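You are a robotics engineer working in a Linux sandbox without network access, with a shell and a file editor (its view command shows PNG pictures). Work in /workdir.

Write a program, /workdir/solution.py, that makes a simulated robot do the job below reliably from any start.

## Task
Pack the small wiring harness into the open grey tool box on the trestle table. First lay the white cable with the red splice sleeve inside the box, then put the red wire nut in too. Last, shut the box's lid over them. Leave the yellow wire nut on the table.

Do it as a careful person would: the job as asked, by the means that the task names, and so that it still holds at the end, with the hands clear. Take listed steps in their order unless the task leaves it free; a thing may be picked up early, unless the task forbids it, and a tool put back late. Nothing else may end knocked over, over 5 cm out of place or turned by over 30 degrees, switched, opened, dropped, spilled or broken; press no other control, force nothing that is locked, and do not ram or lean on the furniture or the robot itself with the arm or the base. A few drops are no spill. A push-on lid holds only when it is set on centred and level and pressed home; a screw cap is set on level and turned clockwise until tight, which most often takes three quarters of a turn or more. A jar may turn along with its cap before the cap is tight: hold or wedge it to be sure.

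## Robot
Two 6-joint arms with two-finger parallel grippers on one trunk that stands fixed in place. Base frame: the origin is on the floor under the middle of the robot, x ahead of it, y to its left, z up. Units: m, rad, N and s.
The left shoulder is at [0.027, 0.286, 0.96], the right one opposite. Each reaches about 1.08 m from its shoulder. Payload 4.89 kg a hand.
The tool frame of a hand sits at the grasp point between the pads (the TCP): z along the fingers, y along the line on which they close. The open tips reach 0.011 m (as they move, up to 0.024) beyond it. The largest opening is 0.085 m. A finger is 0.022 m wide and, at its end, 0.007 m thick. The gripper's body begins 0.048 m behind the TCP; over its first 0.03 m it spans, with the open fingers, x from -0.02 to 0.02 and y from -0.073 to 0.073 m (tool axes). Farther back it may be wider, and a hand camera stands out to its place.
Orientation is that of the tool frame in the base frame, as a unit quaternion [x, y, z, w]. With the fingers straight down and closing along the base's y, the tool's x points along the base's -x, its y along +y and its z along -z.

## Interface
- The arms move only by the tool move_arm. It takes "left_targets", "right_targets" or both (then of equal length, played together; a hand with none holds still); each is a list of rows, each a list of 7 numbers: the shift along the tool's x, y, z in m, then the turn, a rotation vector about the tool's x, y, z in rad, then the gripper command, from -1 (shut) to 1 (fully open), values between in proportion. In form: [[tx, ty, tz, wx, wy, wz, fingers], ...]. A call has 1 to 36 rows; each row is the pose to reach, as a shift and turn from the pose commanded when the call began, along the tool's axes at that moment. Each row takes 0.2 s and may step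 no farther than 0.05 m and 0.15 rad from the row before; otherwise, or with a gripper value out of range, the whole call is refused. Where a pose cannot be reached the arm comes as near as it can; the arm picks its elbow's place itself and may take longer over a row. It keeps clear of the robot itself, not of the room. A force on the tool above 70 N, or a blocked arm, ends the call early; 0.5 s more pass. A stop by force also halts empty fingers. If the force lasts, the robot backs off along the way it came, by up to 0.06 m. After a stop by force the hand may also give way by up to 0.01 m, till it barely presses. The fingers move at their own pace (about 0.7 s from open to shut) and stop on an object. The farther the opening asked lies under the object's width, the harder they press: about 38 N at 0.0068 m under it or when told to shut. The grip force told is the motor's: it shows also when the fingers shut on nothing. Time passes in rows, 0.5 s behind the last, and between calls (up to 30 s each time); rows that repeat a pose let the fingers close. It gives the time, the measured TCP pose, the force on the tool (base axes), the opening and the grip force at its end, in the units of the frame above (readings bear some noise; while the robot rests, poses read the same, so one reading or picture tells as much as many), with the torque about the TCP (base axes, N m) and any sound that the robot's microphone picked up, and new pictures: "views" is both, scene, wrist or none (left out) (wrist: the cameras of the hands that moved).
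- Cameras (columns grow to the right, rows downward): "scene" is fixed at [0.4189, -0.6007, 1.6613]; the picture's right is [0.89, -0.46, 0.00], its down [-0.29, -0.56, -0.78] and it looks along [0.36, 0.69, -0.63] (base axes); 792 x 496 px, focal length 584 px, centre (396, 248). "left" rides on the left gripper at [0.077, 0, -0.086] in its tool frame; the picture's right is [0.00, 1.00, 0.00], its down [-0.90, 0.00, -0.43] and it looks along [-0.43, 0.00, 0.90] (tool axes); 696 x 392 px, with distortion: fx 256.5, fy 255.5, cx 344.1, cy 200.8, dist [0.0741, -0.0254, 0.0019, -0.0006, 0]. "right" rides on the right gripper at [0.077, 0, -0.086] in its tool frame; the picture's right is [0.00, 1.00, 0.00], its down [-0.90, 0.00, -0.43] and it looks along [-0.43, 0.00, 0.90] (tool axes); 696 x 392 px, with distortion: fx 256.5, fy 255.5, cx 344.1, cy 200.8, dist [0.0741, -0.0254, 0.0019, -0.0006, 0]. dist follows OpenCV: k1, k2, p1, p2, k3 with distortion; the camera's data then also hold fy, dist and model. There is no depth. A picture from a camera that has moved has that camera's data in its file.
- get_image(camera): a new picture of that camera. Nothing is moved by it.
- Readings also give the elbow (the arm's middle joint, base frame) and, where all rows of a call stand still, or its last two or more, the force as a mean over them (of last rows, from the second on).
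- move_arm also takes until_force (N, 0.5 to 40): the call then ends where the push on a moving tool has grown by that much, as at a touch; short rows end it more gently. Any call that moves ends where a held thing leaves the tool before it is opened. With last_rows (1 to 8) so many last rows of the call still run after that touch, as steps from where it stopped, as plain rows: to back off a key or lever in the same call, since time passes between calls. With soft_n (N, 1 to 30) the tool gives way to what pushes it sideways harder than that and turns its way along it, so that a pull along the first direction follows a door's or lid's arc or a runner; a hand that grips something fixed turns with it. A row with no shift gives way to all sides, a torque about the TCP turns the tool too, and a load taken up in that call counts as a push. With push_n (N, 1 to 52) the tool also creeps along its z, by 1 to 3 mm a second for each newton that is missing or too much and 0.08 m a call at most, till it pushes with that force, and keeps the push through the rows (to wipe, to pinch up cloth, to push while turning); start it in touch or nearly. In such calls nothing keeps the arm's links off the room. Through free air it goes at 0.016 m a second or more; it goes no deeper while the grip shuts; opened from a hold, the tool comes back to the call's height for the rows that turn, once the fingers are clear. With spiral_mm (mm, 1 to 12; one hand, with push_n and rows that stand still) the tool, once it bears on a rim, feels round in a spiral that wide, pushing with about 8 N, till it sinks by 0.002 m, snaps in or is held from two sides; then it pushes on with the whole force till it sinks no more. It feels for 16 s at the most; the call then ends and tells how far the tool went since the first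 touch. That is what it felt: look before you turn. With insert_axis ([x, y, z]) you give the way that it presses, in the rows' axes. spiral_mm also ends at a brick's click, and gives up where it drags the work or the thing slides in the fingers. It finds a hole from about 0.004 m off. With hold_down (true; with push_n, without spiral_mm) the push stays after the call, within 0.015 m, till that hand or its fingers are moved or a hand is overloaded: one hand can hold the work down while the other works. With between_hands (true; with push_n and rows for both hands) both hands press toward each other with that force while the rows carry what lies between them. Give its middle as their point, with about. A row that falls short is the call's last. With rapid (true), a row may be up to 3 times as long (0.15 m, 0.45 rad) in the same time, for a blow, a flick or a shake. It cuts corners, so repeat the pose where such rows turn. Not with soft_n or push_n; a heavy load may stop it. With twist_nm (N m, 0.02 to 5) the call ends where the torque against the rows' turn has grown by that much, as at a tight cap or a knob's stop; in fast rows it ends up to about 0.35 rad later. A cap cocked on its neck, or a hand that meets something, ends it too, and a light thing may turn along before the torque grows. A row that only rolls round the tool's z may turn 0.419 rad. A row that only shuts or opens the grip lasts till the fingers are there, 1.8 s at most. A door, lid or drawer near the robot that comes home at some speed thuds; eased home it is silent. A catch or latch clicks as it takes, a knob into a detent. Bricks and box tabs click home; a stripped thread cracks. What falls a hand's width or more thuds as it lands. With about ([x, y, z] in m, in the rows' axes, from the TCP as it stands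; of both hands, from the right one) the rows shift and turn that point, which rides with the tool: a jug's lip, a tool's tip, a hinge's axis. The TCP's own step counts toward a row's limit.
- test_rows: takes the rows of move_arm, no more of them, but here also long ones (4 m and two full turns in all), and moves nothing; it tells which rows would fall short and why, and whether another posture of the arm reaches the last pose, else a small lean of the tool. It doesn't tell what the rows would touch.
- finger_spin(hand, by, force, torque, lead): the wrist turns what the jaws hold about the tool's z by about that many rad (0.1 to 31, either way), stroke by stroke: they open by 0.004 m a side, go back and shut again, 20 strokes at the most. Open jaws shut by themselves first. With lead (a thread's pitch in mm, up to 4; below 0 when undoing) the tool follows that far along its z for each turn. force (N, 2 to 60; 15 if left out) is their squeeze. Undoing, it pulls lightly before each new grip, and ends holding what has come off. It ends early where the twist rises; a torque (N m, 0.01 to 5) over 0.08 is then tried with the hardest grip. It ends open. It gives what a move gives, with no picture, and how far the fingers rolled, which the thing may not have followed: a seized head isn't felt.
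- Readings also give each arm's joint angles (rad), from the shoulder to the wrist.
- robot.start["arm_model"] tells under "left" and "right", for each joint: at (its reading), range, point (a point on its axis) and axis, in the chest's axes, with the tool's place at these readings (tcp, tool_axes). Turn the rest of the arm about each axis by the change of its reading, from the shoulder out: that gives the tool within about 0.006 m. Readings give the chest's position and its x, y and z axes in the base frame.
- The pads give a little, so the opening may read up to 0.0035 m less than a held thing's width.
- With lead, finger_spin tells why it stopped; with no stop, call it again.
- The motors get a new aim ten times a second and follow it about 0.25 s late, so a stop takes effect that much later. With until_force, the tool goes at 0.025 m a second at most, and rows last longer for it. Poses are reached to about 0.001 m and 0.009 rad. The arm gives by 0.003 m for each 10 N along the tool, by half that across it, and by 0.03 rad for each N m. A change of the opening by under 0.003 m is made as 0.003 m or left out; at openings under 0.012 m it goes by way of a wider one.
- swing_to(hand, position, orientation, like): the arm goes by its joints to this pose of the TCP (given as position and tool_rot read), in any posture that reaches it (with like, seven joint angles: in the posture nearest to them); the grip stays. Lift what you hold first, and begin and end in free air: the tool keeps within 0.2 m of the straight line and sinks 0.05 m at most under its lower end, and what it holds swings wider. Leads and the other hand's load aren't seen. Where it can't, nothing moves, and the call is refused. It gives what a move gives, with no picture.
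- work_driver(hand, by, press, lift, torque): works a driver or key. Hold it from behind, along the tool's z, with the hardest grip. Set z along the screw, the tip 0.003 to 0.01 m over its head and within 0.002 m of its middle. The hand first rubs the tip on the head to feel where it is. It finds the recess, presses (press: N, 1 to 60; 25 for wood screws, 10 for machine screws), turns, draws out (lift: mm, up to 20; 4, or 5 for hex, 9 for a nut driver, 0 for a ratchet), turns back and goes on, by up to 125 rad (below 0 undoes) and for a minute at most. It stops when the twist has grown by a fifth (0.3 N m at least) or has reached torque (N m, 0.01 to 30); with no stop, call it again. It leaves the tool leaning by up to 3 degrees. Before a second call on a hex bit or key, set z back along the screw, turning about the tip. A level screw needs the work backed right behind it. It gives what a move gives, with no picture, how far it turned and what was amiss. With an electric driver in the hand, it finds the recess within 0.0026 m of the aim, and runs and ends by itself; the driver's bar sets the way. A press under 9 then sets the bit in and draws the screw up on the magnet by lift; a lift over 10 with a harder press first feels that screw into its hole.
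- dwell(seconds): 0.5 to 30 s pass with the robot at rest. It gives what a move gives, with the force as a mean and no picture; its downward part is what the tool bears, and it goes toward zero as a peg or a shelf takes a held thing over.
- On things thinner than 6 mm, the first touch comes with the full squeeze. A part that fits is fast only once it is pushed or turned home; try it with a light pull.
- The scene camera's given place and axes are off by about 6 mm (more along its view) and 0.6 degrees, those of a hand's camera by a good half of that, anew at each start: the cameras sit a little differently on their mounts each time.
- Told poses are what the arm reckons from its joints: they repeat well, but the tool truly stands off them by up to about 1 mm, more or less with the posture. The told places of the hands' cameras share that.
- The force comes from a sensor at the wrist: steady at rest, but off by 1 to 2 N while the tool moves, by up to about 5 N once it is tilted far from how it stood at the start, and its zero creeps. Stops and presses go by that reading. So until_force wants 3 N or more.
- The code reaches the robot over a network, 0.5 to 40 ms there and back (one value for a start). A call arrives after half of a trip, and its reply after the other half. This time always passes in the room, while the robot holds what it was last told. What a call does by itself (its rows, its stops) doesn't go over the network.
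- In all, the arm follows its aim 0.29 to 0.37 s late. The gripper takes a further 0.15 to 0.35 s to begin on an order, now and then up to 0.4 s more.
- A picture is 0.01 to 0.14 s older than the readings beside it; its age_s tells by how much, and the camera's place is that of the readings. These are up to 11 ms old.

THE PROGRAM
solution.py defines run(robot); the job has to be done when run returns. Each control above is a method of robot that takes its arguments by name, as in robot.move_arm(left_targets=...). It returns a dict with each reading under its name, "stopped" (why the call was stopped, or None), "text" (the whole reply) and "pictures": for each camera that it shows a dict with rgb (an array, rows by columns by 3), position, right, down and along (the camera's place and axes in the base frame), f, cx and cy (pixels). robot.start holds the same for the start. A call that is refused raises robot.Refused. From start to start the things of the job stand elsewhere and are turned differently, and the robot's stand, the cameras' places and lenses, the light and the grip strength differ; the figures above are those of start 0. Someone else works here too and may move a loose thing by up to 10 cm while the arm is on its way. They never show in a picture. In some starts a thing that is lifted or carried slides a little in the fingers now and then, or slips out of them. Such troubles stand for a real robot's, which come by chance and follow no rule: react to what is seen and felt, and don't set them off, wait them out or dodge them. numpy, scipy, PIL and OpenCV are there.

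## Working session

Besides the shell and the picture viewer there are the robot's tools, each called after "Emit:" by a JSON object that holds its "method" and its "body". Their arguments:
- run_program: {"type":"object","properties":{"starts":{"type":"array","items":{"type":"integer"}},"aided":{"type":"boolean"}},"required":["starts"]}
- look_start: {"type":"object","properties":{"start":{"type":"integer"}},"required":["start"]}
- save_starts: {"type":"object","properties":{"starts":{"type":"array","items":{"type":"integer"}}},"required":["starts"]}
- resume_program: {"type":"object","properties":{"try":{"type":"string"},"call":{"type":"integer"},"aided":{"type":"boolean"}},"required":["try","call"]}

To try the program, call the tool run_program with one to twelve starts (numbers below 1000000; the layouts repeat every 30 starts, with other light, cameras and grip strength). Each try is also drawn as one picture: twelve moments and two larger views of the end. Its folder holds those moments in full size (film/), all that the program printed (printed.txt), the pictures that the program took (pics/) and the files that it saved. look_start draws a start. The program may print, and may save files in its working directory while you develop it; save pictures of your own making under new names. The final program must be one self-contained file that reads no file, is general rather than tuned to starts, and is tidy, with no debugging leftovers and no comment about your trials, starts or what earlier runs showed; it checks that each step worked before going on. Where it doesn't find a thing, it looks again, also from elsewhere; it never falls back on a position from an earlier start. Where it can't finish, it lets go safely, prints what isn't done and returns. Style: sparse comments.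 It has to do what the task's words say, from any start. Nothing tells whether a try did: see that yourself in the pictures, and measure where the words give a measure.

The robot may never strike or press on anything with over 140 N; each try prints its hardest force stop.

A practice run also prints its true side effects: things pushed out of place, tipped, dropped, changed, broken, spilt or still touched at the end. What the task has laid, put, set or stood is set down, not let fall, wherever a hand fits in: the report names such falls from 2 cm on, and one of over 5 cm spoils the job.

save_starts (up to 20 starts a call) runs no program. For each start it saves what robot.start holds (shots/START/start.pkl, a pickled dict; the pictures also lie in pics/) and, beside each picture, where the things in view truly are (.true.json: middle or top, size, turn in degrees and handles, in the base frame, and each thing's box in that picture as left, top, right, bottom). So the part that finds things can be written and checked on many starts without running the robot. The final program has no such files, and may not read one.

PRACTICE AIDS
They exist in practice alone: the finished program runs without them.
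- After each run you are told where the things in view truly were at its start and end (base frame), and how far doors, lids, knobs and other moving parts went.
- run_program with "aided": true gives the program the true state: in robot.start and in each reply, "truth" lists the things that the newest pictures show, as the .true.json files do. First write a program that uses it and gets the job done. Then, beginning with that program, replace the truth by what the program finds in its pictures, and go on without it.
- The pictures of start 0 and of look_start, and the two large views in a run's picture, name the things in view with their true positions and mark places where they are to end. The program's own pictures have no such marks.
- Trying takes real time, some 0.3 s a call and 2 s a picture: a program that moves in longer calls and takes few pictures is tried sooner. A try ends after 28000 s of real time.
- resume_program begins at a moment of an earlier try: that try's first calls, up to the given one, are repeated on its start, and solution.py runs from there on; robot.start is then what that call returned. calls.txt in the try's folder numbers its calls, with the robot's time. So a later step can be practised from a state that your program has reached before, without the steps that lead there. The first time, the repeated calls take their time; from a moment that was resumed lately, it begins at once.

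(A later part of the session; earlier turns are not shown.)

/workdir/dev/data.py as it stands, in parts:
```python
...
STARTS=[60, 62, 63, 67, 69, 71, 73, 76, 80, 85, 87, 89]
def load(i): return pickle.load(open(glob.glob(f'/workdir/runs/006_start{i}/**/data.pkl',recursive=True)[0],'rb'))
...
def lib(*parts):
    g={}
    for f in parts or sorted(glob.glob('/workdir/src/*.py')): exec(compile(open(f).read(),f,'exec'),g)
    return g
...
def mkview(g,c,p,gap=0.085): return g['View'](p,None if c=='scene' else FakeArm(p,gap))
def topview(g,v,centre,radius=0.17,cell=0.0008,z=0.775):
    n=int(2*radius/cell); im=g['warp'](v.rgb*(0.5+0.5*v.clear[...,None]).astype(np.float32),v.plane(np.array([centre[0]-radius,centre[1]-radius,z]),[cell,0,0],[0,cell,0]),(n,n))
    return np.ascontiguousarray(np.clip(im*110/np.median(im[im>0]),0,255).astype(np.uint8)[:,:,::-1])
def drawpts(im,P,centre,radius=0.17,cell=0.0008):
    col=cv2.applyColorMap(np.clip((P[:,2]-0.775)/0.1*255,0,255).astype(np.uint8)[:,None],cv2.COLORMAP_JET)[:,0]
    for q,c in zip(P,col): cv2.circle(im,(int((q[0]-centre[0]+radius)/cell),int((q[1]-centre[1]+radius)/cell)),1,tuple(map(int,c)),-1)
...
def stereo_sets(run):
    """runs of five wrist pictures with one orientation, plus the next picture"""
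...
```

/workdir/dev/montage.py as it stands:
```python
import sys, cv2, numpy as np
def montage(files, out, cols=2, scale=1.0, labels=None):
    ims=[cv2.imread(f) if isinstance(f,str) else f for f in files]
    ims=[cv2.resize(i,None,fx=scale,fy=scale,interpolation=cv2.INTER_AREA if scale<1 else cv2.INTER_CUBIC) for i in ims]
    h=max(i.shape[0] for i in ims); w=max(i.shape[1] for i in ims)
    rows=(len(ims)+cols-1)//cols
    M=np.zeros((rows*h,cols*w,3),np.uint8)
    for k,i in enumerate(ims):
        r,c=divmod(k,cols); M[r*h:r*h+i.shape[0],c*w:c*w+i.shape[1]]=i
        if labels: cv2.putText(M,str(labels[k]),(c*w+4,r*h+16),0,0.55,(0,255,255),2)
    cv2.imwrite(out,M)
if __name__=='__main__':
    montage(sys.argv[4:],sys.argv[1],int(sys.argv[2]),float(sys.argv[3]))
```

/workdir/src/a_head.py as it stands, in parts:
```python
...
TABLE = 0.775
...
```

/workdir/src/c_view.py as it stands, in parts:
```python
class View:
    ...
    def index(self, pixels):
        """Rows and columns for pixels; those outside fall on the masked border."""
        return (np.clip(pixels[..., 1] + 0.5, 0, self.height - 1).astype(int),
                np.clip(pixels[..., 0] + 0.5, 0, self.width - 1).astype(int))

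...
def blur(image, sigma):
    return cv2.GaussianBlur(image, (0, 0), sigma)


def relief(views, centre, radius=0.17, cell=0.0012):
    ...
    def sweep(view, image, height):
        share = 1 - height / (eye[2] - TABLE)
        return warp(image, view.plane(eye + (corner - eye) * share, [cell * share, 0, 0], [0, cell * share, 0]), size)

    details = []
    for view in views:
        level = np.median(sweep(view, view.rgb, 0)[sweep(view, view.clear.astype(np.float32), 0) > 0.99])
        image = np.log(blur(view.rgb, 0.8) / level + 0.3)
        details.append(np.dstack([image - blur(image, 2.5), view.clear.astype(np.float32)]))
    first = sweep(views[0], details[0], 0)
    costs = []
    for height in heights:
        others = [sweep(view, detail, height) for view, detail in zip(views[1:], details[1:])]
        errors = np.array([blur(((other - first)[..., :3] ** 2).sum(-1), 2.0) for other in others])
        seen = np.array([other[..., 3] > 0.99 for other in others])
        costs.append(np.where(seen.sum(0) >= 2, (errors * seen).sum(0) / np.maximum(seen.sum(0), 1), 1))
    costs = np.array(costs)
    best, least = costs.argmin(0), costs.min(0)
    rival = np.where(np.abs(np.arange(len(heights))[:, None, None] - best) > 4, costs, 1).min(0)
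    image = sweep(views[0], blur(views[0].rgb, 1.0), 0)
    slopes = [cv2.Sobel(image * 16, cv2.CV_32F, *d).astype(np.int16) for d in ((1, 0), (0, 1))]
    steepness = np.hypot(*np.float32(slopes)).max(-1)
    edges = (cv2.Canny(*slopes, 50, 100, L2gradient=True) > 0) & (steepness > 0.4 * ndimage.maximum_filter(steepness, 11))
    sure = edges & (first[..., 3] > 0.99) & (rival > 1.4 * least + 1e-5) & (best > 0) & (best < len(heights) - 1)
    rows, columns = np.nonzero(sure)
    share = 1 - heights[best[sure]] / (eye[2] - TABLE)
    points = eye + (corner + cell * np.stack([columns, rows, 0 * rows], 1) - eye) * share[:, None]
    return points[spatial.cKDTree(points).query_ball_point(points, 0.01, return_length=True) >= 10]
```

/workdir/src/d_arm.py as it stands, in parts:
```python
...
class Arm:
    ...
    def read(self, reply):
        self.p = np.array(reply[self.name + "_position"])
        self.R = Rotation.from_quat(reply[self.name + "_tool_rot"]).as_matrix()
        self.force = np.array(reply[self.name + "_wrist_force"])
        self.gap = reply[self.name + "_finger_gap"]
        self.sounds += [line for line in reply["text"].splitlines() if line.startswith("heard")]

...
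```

View /workdir/view/a.png

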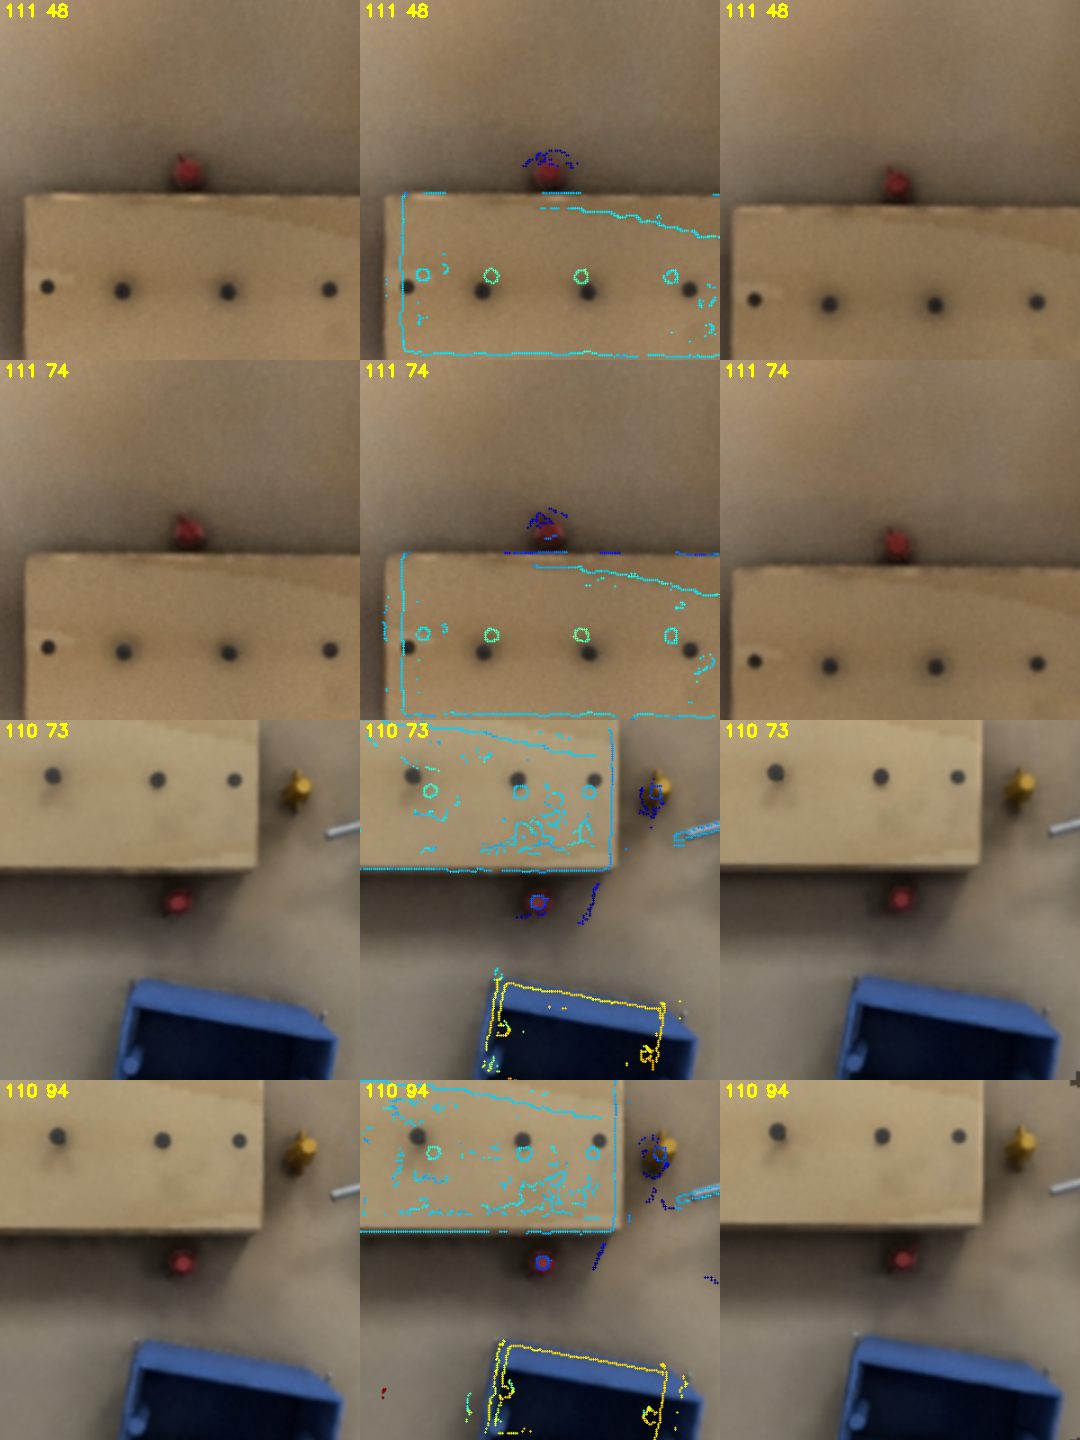

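```bash
cd /workdir && python3 - <<'E'
s=open('src/c_view.py').read()
a=s.index("    first = sweep(views[0], details[0], 0)")
s=s[:a]+'''    first = sweep(views[0], details[0], 0)
    energy = blur((first[..., :3] ** 2).sum(-1), 2.0) + 1e-5
    costs, strict = [], []
    for height in heights:
        others = [sweep(view, detail, height) for view, detail in zip(views[1:], details[1:])]
        errors = np.array([np.where(other[..., 3] > 0.99, blur(((other - first)[..., :3] ** 2).sum(-1), 2.0) / energy, np.nan)
                           for other in others])
        # Of two opposite views, one sees an edge as the first does even if the other looks past it.
        better = np.nan_to_num(np.fmin(errors[:2], errors[2:]), nan=9).mean(0)
        worst = np.nan_to_num(errors).max(0)
        costs.append(better + 0.1 * worst)
        strict.append(worst)
    costs, level = np.array(costs), heights < 0.007
    image = sweep(views[0], blur(views[0].rgb, 1.0), 0)
    slopes = [cv2.Sobel(image * 16, cv2.CV_32F, *d).astype(np.int16) for d in ((1, 0), (0, 1))]
    steepness = np.hypot(*np.float32(slopes)).max(-1)
    edges = (cv2.Canny(*slopes, 50, 100, L2gradient=True) > 0) & (steepness > 0.4 * ndimage.maximum_filter(steepness, 11))
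    least, best = costs[~level].min(0), heights[~level][costs[~level].argmin(0)]
    raised = edges & (first[..., 3] > 0.99) & (least < 0.35) & (costs[level].min(0) > 1.3 * least + 0.02)
    rows, columns = np.nonzero(raised)
    share = 1 - best[raised] / (eye[2] - TABLE)
    points = eye + (corner + cell * np.stack([columns, rows, 0 * rows], 1) - eye) * share[:, None]
    return points[spatial.cKDTree(points).query_ball_point(points, 0.01, return_length=True) >= 10]


'''
s=s.replace("costs, strict = [], []","costs = []").replace("        strict.append(worst)\n","")
open('src/c_view.py','w').write(s)
E
cat > dev/sets.py <<'E'
from data import *
import os
def all_sets(g,name='wire nut'):
    """(label, views, place)"""
    out=[]
    for i in STARTS:
        d=load(i); out.append((str(i),[(c,p) for t,c,p in d['pics'] if t==name],np.array(d['truth'][name]['centre'])))
    if name=='wire nut':
        for run in ('009_start111','009_start110','009_start101','009_start106','009_start114','009_start97','009_start93','009_start104'):
            lay=int(run.split('start')[1]); T={}
            for c in ('scene','left','right'):
                for t in json.load(open(f'/workdir/shots/{lay%30}/pics/000_{c}.true.json'))['things']: T.setdefault(t['name'],t)
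            c=np.array(T[name]['centre'])
            S=[s for s in stereo_sets(run) if np.linalg.norm(np.array(s[0][2]['position'][:2])-c[:2])<0.07]
            if S: out.append((str(lay),[(cam,p) for n,cam,p in S[0]],c))
    return out
E
cat > dev/t_rel2.py <<'E'
from sets import *
g=lib(); ims=[]; L=[]
for lab,P,c in all_sets(g):
    V=[mkview(g,cam,p) for cam,p in P]; Q=g['relief'](V[:5],c)
    im=topview(g,V[0],c,0.1,0.0007); drawpts(im,Q,c,0.1,0.0007); ims.append(im); L.append(lab)
montage(ims,'view/a.png',5,1,L)
E
python3 dev/t_rel2.py
```

```text
(no output)
```

View /workdir/view/a.png

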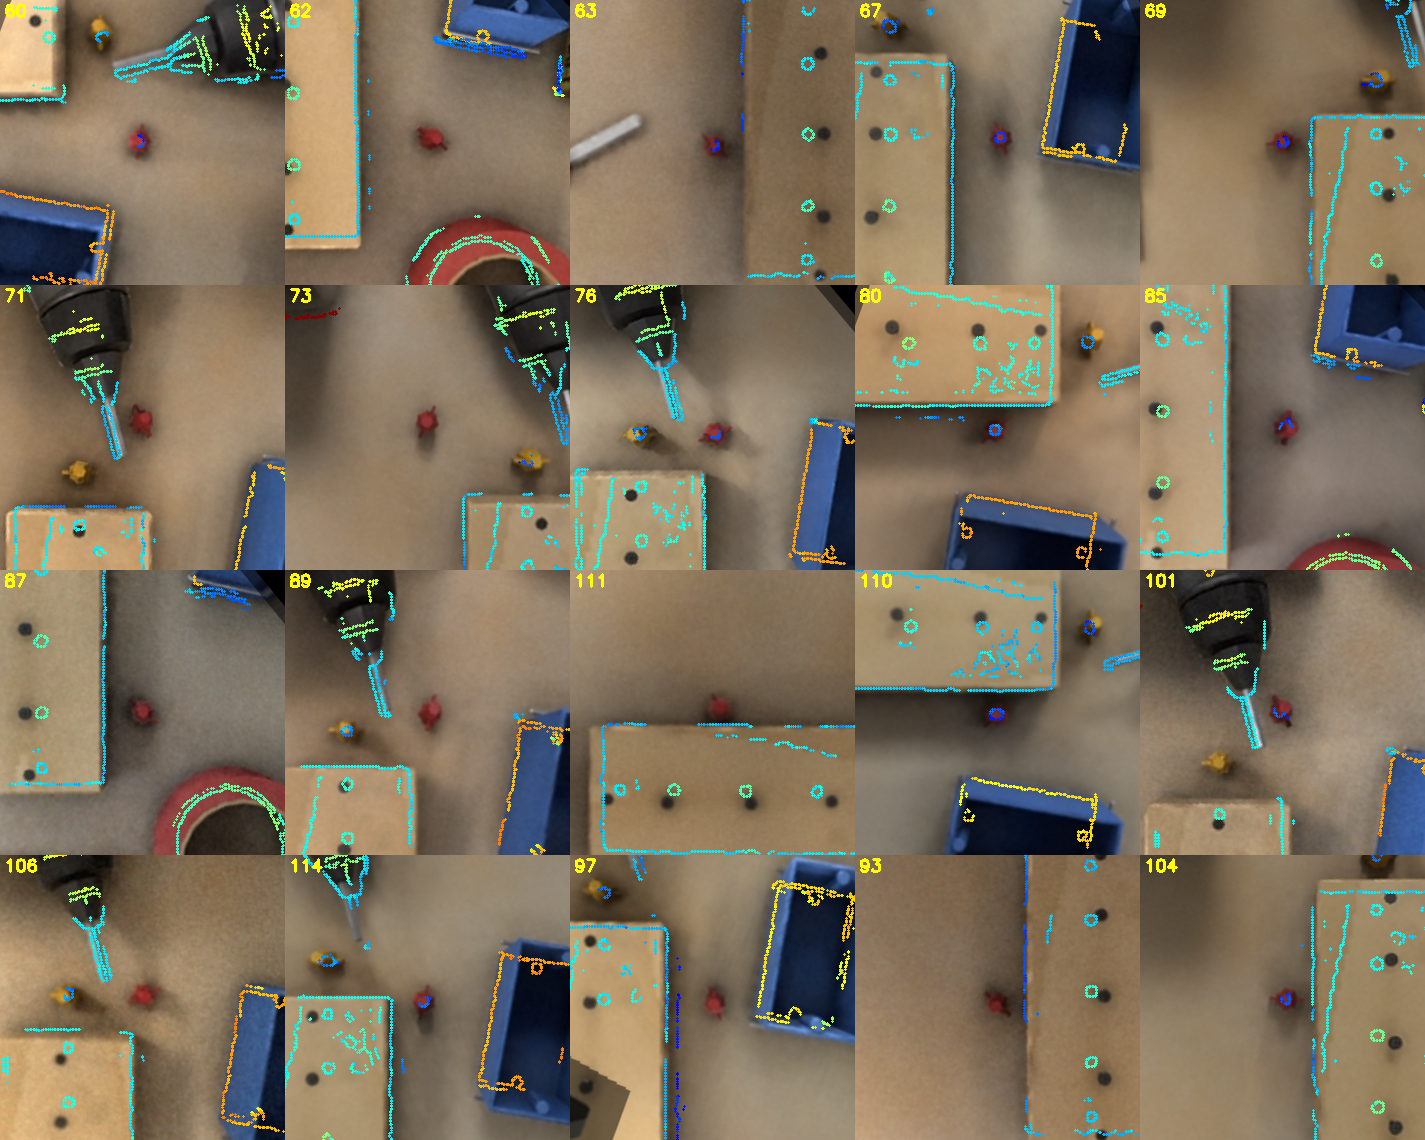

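```bash
cd /workdir && python3 - <<'E'
s=open('src/c_view.py').read()
a=s.index("    costs = []\n    for height in heights:")
s=s[:a]+'''    some, every = [], []
    for height in heights:
        others = [sweep(view, detail, height) for view, detail in zip(views[1:], details[1:])]
        errors = np.array([np.where(other[..., 3] > 0.99, blur(((other - first)[..., :3] ** 2).sum(-1), 2.0) / energy, np.nan)
                           for other in others])
        some.append(np.nan_to_num(np.fmin(errors[:2], errors[2:]), nan=9).mean(0))
        every.append(np.nan_to_num(errors).max(0))
    some, every, level = np.array(some), np.array(every), heights < 0.007
    # A mark on the table matches in every view; a raised edge may be hidden from one of two opposite views.
    flat = every[level].min(0) < np.maximum(1.2 * every[~level].min(0), 0.2).clip(max=0.55)
    costs = (some + 0.05 * every)[~level]
    image = sweep(views[0], blur(views[0].rgb, 1.0), 0)
    slopes = [cv2.Sobel(image * 16, cv2.CV_32F, *d).astype(np.int16) for d in ((1, 0), (0, 1))]
    steepness = np.hypot(*np.float32(slopes)).max(-1)
    edges = (cv2.Canny(*slopes, 40, 80, L2gradient=True) > 0) & (steepness > 0.4 * ndimage.maximum_filter(steepness, 11))
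    raised = edges & (first[..., 3] > 0.99) & (costs.min(0) < 0.4) & ~flat
    rows, columns = np.nonzero(raised)
    share = 1 - heights[~level][costs.argmin(0)[raised]] / (eye[2] - TABLE)
    points = eye + (corner + cell * np.stack([columns, rows, 0 * rows], 1) - eye) * share[:, None]
    return points[spatial.cKDTree(points).query_ball_point(points, 0.01, return_length=True) >= 10]


'''
open('src/c_view.py','w').write(s)
E
python3 dev/t_rel2.py
```

```text
(no output)
```

View /workdir/view/a.png

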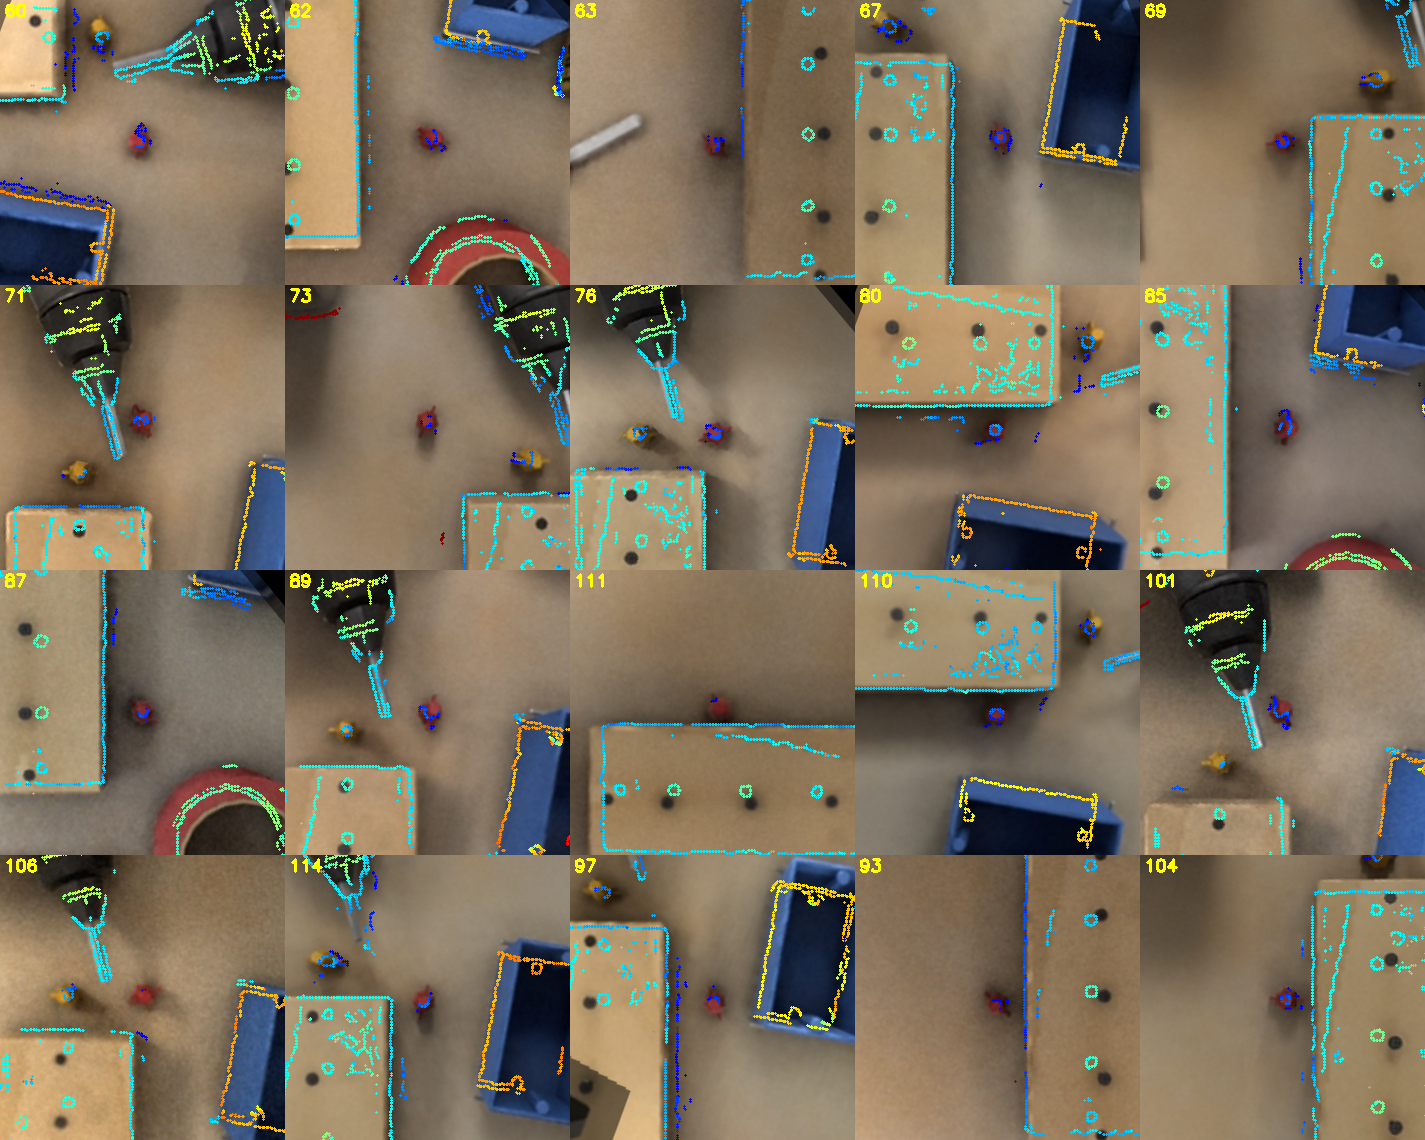

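```bash
cd /workdir && ls && wc -l src/*.py && cat build.sh && cat src/a_head.py src/b_box.py src/c_view.py
```

```text
build.sh
dev
pics
runs
shots
solution.py
src
start0
view
   54 src/a_head.py
   60 src/b_box.py
  121 src/c_view.py
  143 src/d_arm.py
  165 src/e_plan.py
   88 src/f_findbox.py
  159 src/g_findred.py
  267 src/h_job.py
 1057 total
#!/bin/sh
cd /workdir
if [ "$1" = final ]; then cat src/*.py > solution.py; else cat src/*.py dev/trace.py > solution.py; fi
python3 -c "import ast;ast.parse(open('solution.py').read())" && wc -l solution.py
"""Pack the sleeved cable and the red wire nut into the tool box, then shut its lid."""
import itertools

import cv2
import numpy as np
from scipy import ndimage, optimize, spatial
from scipy.spatial.transform import Rotation

UP = np.array([0.0, 0.0, 1.0])
TABLE = 0.775
CLUTTER = 0.15  # height allowed for things on the table that have not been measured
FULL_GAP = 0.085
CAMERA = np.array([0.077, 0.0, -0.086])
CAMERA_PITCH = np.arcsin(0.43)


class Failed(Exception):
    pass


def unit(v):
    v = np.asarray(v, float)
    return v / np.maximum(np.linalg.norm(v, axis=-1, keepdims=True), 1e-12)


def dot(a, b):
    return (a * b).sum(-1)


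def heading(angle):
    angle = np.asarray(angle, float)
    return np.stack([np.cos(angle), np.sin(angle), np.zeros_like(angle)], -1)


def frame(z, x):
    z, x = np.broadcast_arrays(unit(z), x)
    x = unit(x - z * dot(x, z)[..., None])
    return np.stack([x, np.cross(z, x), z], -1)


def turn(vector):
    return Rotation.from_rotvec(vector).as_matrix()


def grid(*axes):
    return [a.ravel() for a in np.meshgrid(*axes, indexing="ij")]


def slab(points, low, high):
    """Signed distance to an axis-aligned block."""
    d = np.maximum(np.asarray(low) - points, points - np.asarray(high))
    return np.linalg.norm(np.maximum(d, 0), axis=-1) + np.minimum(d.max(-1), 0)


class Box:
    """The tool box: x along its length, y toward the hinge, z up from the table."""

    LENGTH, WIDTH, HEIGHT, FLOOR = 0.2, 0.101, 0.123, 0.004
    HINGE = np.array([0.0, 0.106, 0.124])
    LID_REACH, LID_DEPTH, OPEN = 0.208, 0.0555, np.radians(105)

    def __init__(self, x, y, yaw, lid=OPEN):
        self.pose = np.array([x, y, yaw])
        self.origin = np.array([x, y, TABLE])
        self.axes = turn([0, 0, yaw])
        self.lid = lid

    def world(self, points):
        return self.origin + np.asarray(points, float) @ self.axes.T

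    def local(self, points):
        return (np.asarray(points, float) - self.origin) @ self.axes

    @staticmethod
    def lid_axes(angle):
        """Columns: along the hinge, out from the hinge, out of the lid's top."""
        c, s = np.cos(angle), np.sin(angle)
        return np.array([[1, 0, 0], [0, -c, s], [0, s, c]])

    def on_lid(self, points, angle):
        return self.world(self.HINGE + np.asarray(points, float) @ self.lid_axes(angle).T)

    def holds(self, point):
        x, y, z = self.local(point)
        return abs(x) < self.LENGTH and abs(y) < self.WIDTH and z < self.HEIGHT

    def body_distance(self, points):
        p = self.local(points)
        outer = slab(p, [-self.LENGTH, -self.WIDTH - 0.01, -1], [self.LENGTH, self.WIDTH + 0.006, self.HEIGHT])
        inner = slab(p, [0.007 - self.LENGTH, 0.006 - self.WIDTH, -1], [self.LENGTH - 0.007, self.WIDTH - 0.006, 1])
        return np.maximum(outer, -inner)

    def lid_distance(self, points, angle):
        p = (self.local(points) - self.HINGE) @ self.lid_axes(angle)
        shell = slab(p, [-0.203, -0.003, -0.003], [0.203, self.LID_REACH + 0.003, self.LID_DEPTH])
        latches = slab(p, [-0.15, self.LID_REACH, -0.012], [0.15, self.LID_REACH + 0.012, 0.026])
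        handle = slab(p, [-0.085, 0.09, 0], [0.085, 0.125, 0.088])
        return np.minimum(shell, np.minimum(latches, handle))

    def distance(self, points):
        return np.minimum(self.body_distance(points), self.lid_distance(points, self.lid))

    def hides(self, points, eye):
        """Whether the body or the lid, taken as solid, stands between the points and an eye."""
        def crossed(a, b, low, high):
            ends = (np.array([low, high])[:, None] - a) / np.where(np.abs(b - a) < 1e-9, 1e-9, b - a)
            return np.maximum(ends.min(0).max(-1), 0) < np.minimum(ends.max(0).min(-1), 1)

        a, b, axes = self.local(points), self.local(eye), self.lid_axes(self.lid)
        x, y = self.LENGTH - 0.005, self.WIDTH - 0.005
        return crossed(a, b, [-x, -y, 0], [x, y, self.HEIGHT - 0.002]) | crossed(
            (a - self.HINGE) @ axes, (b - self.HINGE) @ axes, [-x, 0.004, 0.002], [x, self.LID_REACH - 0.005, self.LID_DEPTH - 0.005])


class View:
    """A picture without its lens distortion, with the hand that took it masked out."""

    def __init__(self, picture, arm=None):
        self.eye = np.array(picture["position"], float)
        self.axes = np.array([picture["right"], picture["down"], picture["along"]], float)
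        self.K = np.array([[picture["f"], 0, picture["cx"]], [0, picture.get("fy", picture["f"]), picture["cy"]], [0, 0, 1]])
        self.rgb = np.asarray(picture["rgb"], np.float32)
        self.height, self.width = self.rgb.shape[:2]
        clear = np.ones((self.height, self.width), np.uint8)
        if "dist" in picture:
            maps = cv2.initUndistortRectifyMap(self.K, np.array(picture["dist"], float), None, self.K,
                                               (self.width, self.height), cv2.CV_32FC1)
            self.rgb = np.clip(cv2.remap(self.rgb, *maps, cv2.INTER_CUBIC, borderMode=cv2.BORDER_REPLICATE), 0, 255)
            clear = cv2.remap(clear, *maps, cv2.INTER_NEAREST)
        if arm:
            self.hide_hand(clear, arm)
        self.clear = cv2.erode(clear, np.ones((7, 7), np.uint8), borderValue=0) > 0
        self.log = np.log(blur(self.rgb, 0.7) + 6)
        self.tensors = {}

    def hide_hand(self, clear, arm):
        tip, half = tip_reach(arm.gap), arm.gap / 2
        for s in (-1, 1):
            finger = ((-0.016, 0.016), (s * (half - 0.005), s * (half + 0.014)), (tip + 0.005, tip - 0.04))
            links = ((-0.022, 0.022), (s * max(0, half - 0.014), s * 0.078), (tip - 0.034, -0.07))
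            for block in (finger, links, ((-0.025, 0.025), (0, s * 0.04), (-0.055, -0.07))):
                corners = arm.p + np.array(list(itertools.product(*block))) @ arm.R.T
                local = (corners - self.eye) @ self.axes.T
                local[:, 2] = np.maximum(local[:, 2], 0.004)
                pixels = (local / local[:, 2:]) @ self.K[:2].T
                cv2.fillConvexPoly(clear, cv2.convexHull(pixels.astype(np.int32)), 0)

    def project(self, points):
        local = (np.asarray(points) - self.eye) @ (self.K @ self.axes).T
        return np.where(local[..., 2:] > 0.02, local[..., :2] / np.maximum(local[..., 2:], 0.02), -1e4)

    def ray(self, pixels):
        pixels = np.asarray(pixels, float)
        return unit(np.concatenate([pixels, np.ones_like(pixels[..., :1])], -1) @ np.linalg.inv(self.K @ self.axes).T)

    def at_height(self, pixels, z):
        ray = self.ray(pixels)
        return self.eye + ray * ((z - self.eye[2]) / np.minimum(ray[..., 2], -1e-3))[..., None]

    def scale(self, point):
        """Metres per pixel at a point."""
        return float((point - self.eye) @ self.axes[2]) / self.K[0, 0]

    def index(self, pixels):
        """Rows and columns for pixels; those outside fall on the masked border."""
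        return (np.clip(pixels[..., 1] + 0.5, 0, self.height - 1).astype(int),
                np.clip(pixels[..., 0] + 0.5, 0, self.width - 1).astype(int))

    def sees(self, points):
        return self.clear[self.index(self.project(points))]

    def edges(self, sigma):
        """Products of the picture's relative gradients (xx, xy, yy) at a scale."""
        if sigma not in self.tensors:
            image = np.log(blur(self.rgb, sigma) + 15)
            dx, dy = (cv2.Sobel(image, cv2.CV_32F, *d, scale=sigma / 8) for d in ((1, 0), (0, 1)))
            self.tensors[sigma] = np.dstack([(dx * dx).mean(-1), (dx * dy).mean(-1), (dy * dy).mean(-1)])
        return self.tensors[sigma]

    def colours(self, points):
        return self.log[self.index(self.project(points))]

    def plane(self, origin, right, down):
        """The homography from a grid in space to the picture."""
        return self.K @ self.axes @ np.stack([right, down, origin - self.eye], 1)


def warp(image, homography, size):
    return cv2.warpPerspective(image, homography, size, flags=cv2.INTER_LINEAR | cv2.WARP_INVERSE_MAP)


def blur(image, sigma):
    return cv2.GaussianBlur(image, (0, 0), sigma)


def relief(views, centre, radius=0.17, cell=0.0012):
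    """Points on the edges of what stands around a place, by plane-sweep stereo."""
    count = int(2 * radius / cell)
    size, eye = (count, count), views[0].eye
    corner = np.array([centre[0] - radius, centre[1] - radius, TABLE])
    heights = np.arange(-0.012, CLUTTER + 0.012, 0.003)

    def sweep(view, image, height):
        share = 1 - height / (eye[2] - TABLE)
        return warp(image, view.plane(eye + (corner - eye) * share, [cell * share, 0, 0], [0, cell * share, 0]), size)

    details = []
    for view in views:
        level = np.median(sweep(view, view.rgb, 0)[sweep(view, view.clear.astype(np.float32), 0) > 0.99])
        image = np.log(blur(view.rgb, 0.8) / level + 0.3)
        details.append(np.dstack([image - blur(image, 2.5), view.clear.astype(np.float32)]))
    first = sweep(views[0], details[0], 0)
    energy = blur((first[..., :3] ** 2).sum(-1), 2.0) + 1e-5
    some, every = [], []
    for height in heights:
        others = [sweep(view, detail, height) for view, detail in zip(views[1:], details[1:])]
        errors = np.array([np.where(other[..., 3] > 0.99, blur(((other - first)[..., :3] ** 2).sum(-1), 2.0) / energy, np.nan)
                           for other in others])
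        some.append(np.nan_to_num(np.fmin(errors[:2], errors[2:]), nan=9).mean(0))
        every.append(np.nan_to_num(errors).max(0))
    some, every, level = np.array(some), np.array(every), heights < 0.007
    # A mark on the table matches in every view; a raised edge may be hidden from one of two opposite views.
    flat = every[level].min(0) < np.maximum(1.2 * every[~level].min(0), 0.2).clip(max=0.55)
    costs = (some + 0.05 * every)[~level]
    image = sweep(views[0], blur(views[0].rgb, 1.0), 0)
    slopes = [cv2.Sobel(image * 16, cv2.CV_32F, *d).astype(np.int16) for d in ((1, 0), (0, 1))]
    steepness = np.hypot(*np.float32(slopes)).max(-1)
    edges = (cv2.Canny(*slopes, 40, 80, L2gradient=True) > 0) & (steepness > 0.4 * ndimage.maximum_filter(steepness, 11))
    raised = edges & (first[..., 3] > 0.99) & (costs.min(0) < 0.4) & ~flat
    rows, columns = np.nonzero(raised)
    share = 1 - heights[~level][costs.argmin(0)[raised]] / (eye[2] - TABLE)
    points = eye + (corner + cell * np.stack([columns, rows, 0 * rows], 1) - eye) * share[:, None]
    return points[spatial.cKDTree(points).query_ball_point(points, 0.01, return_length=True) >= 10]
```

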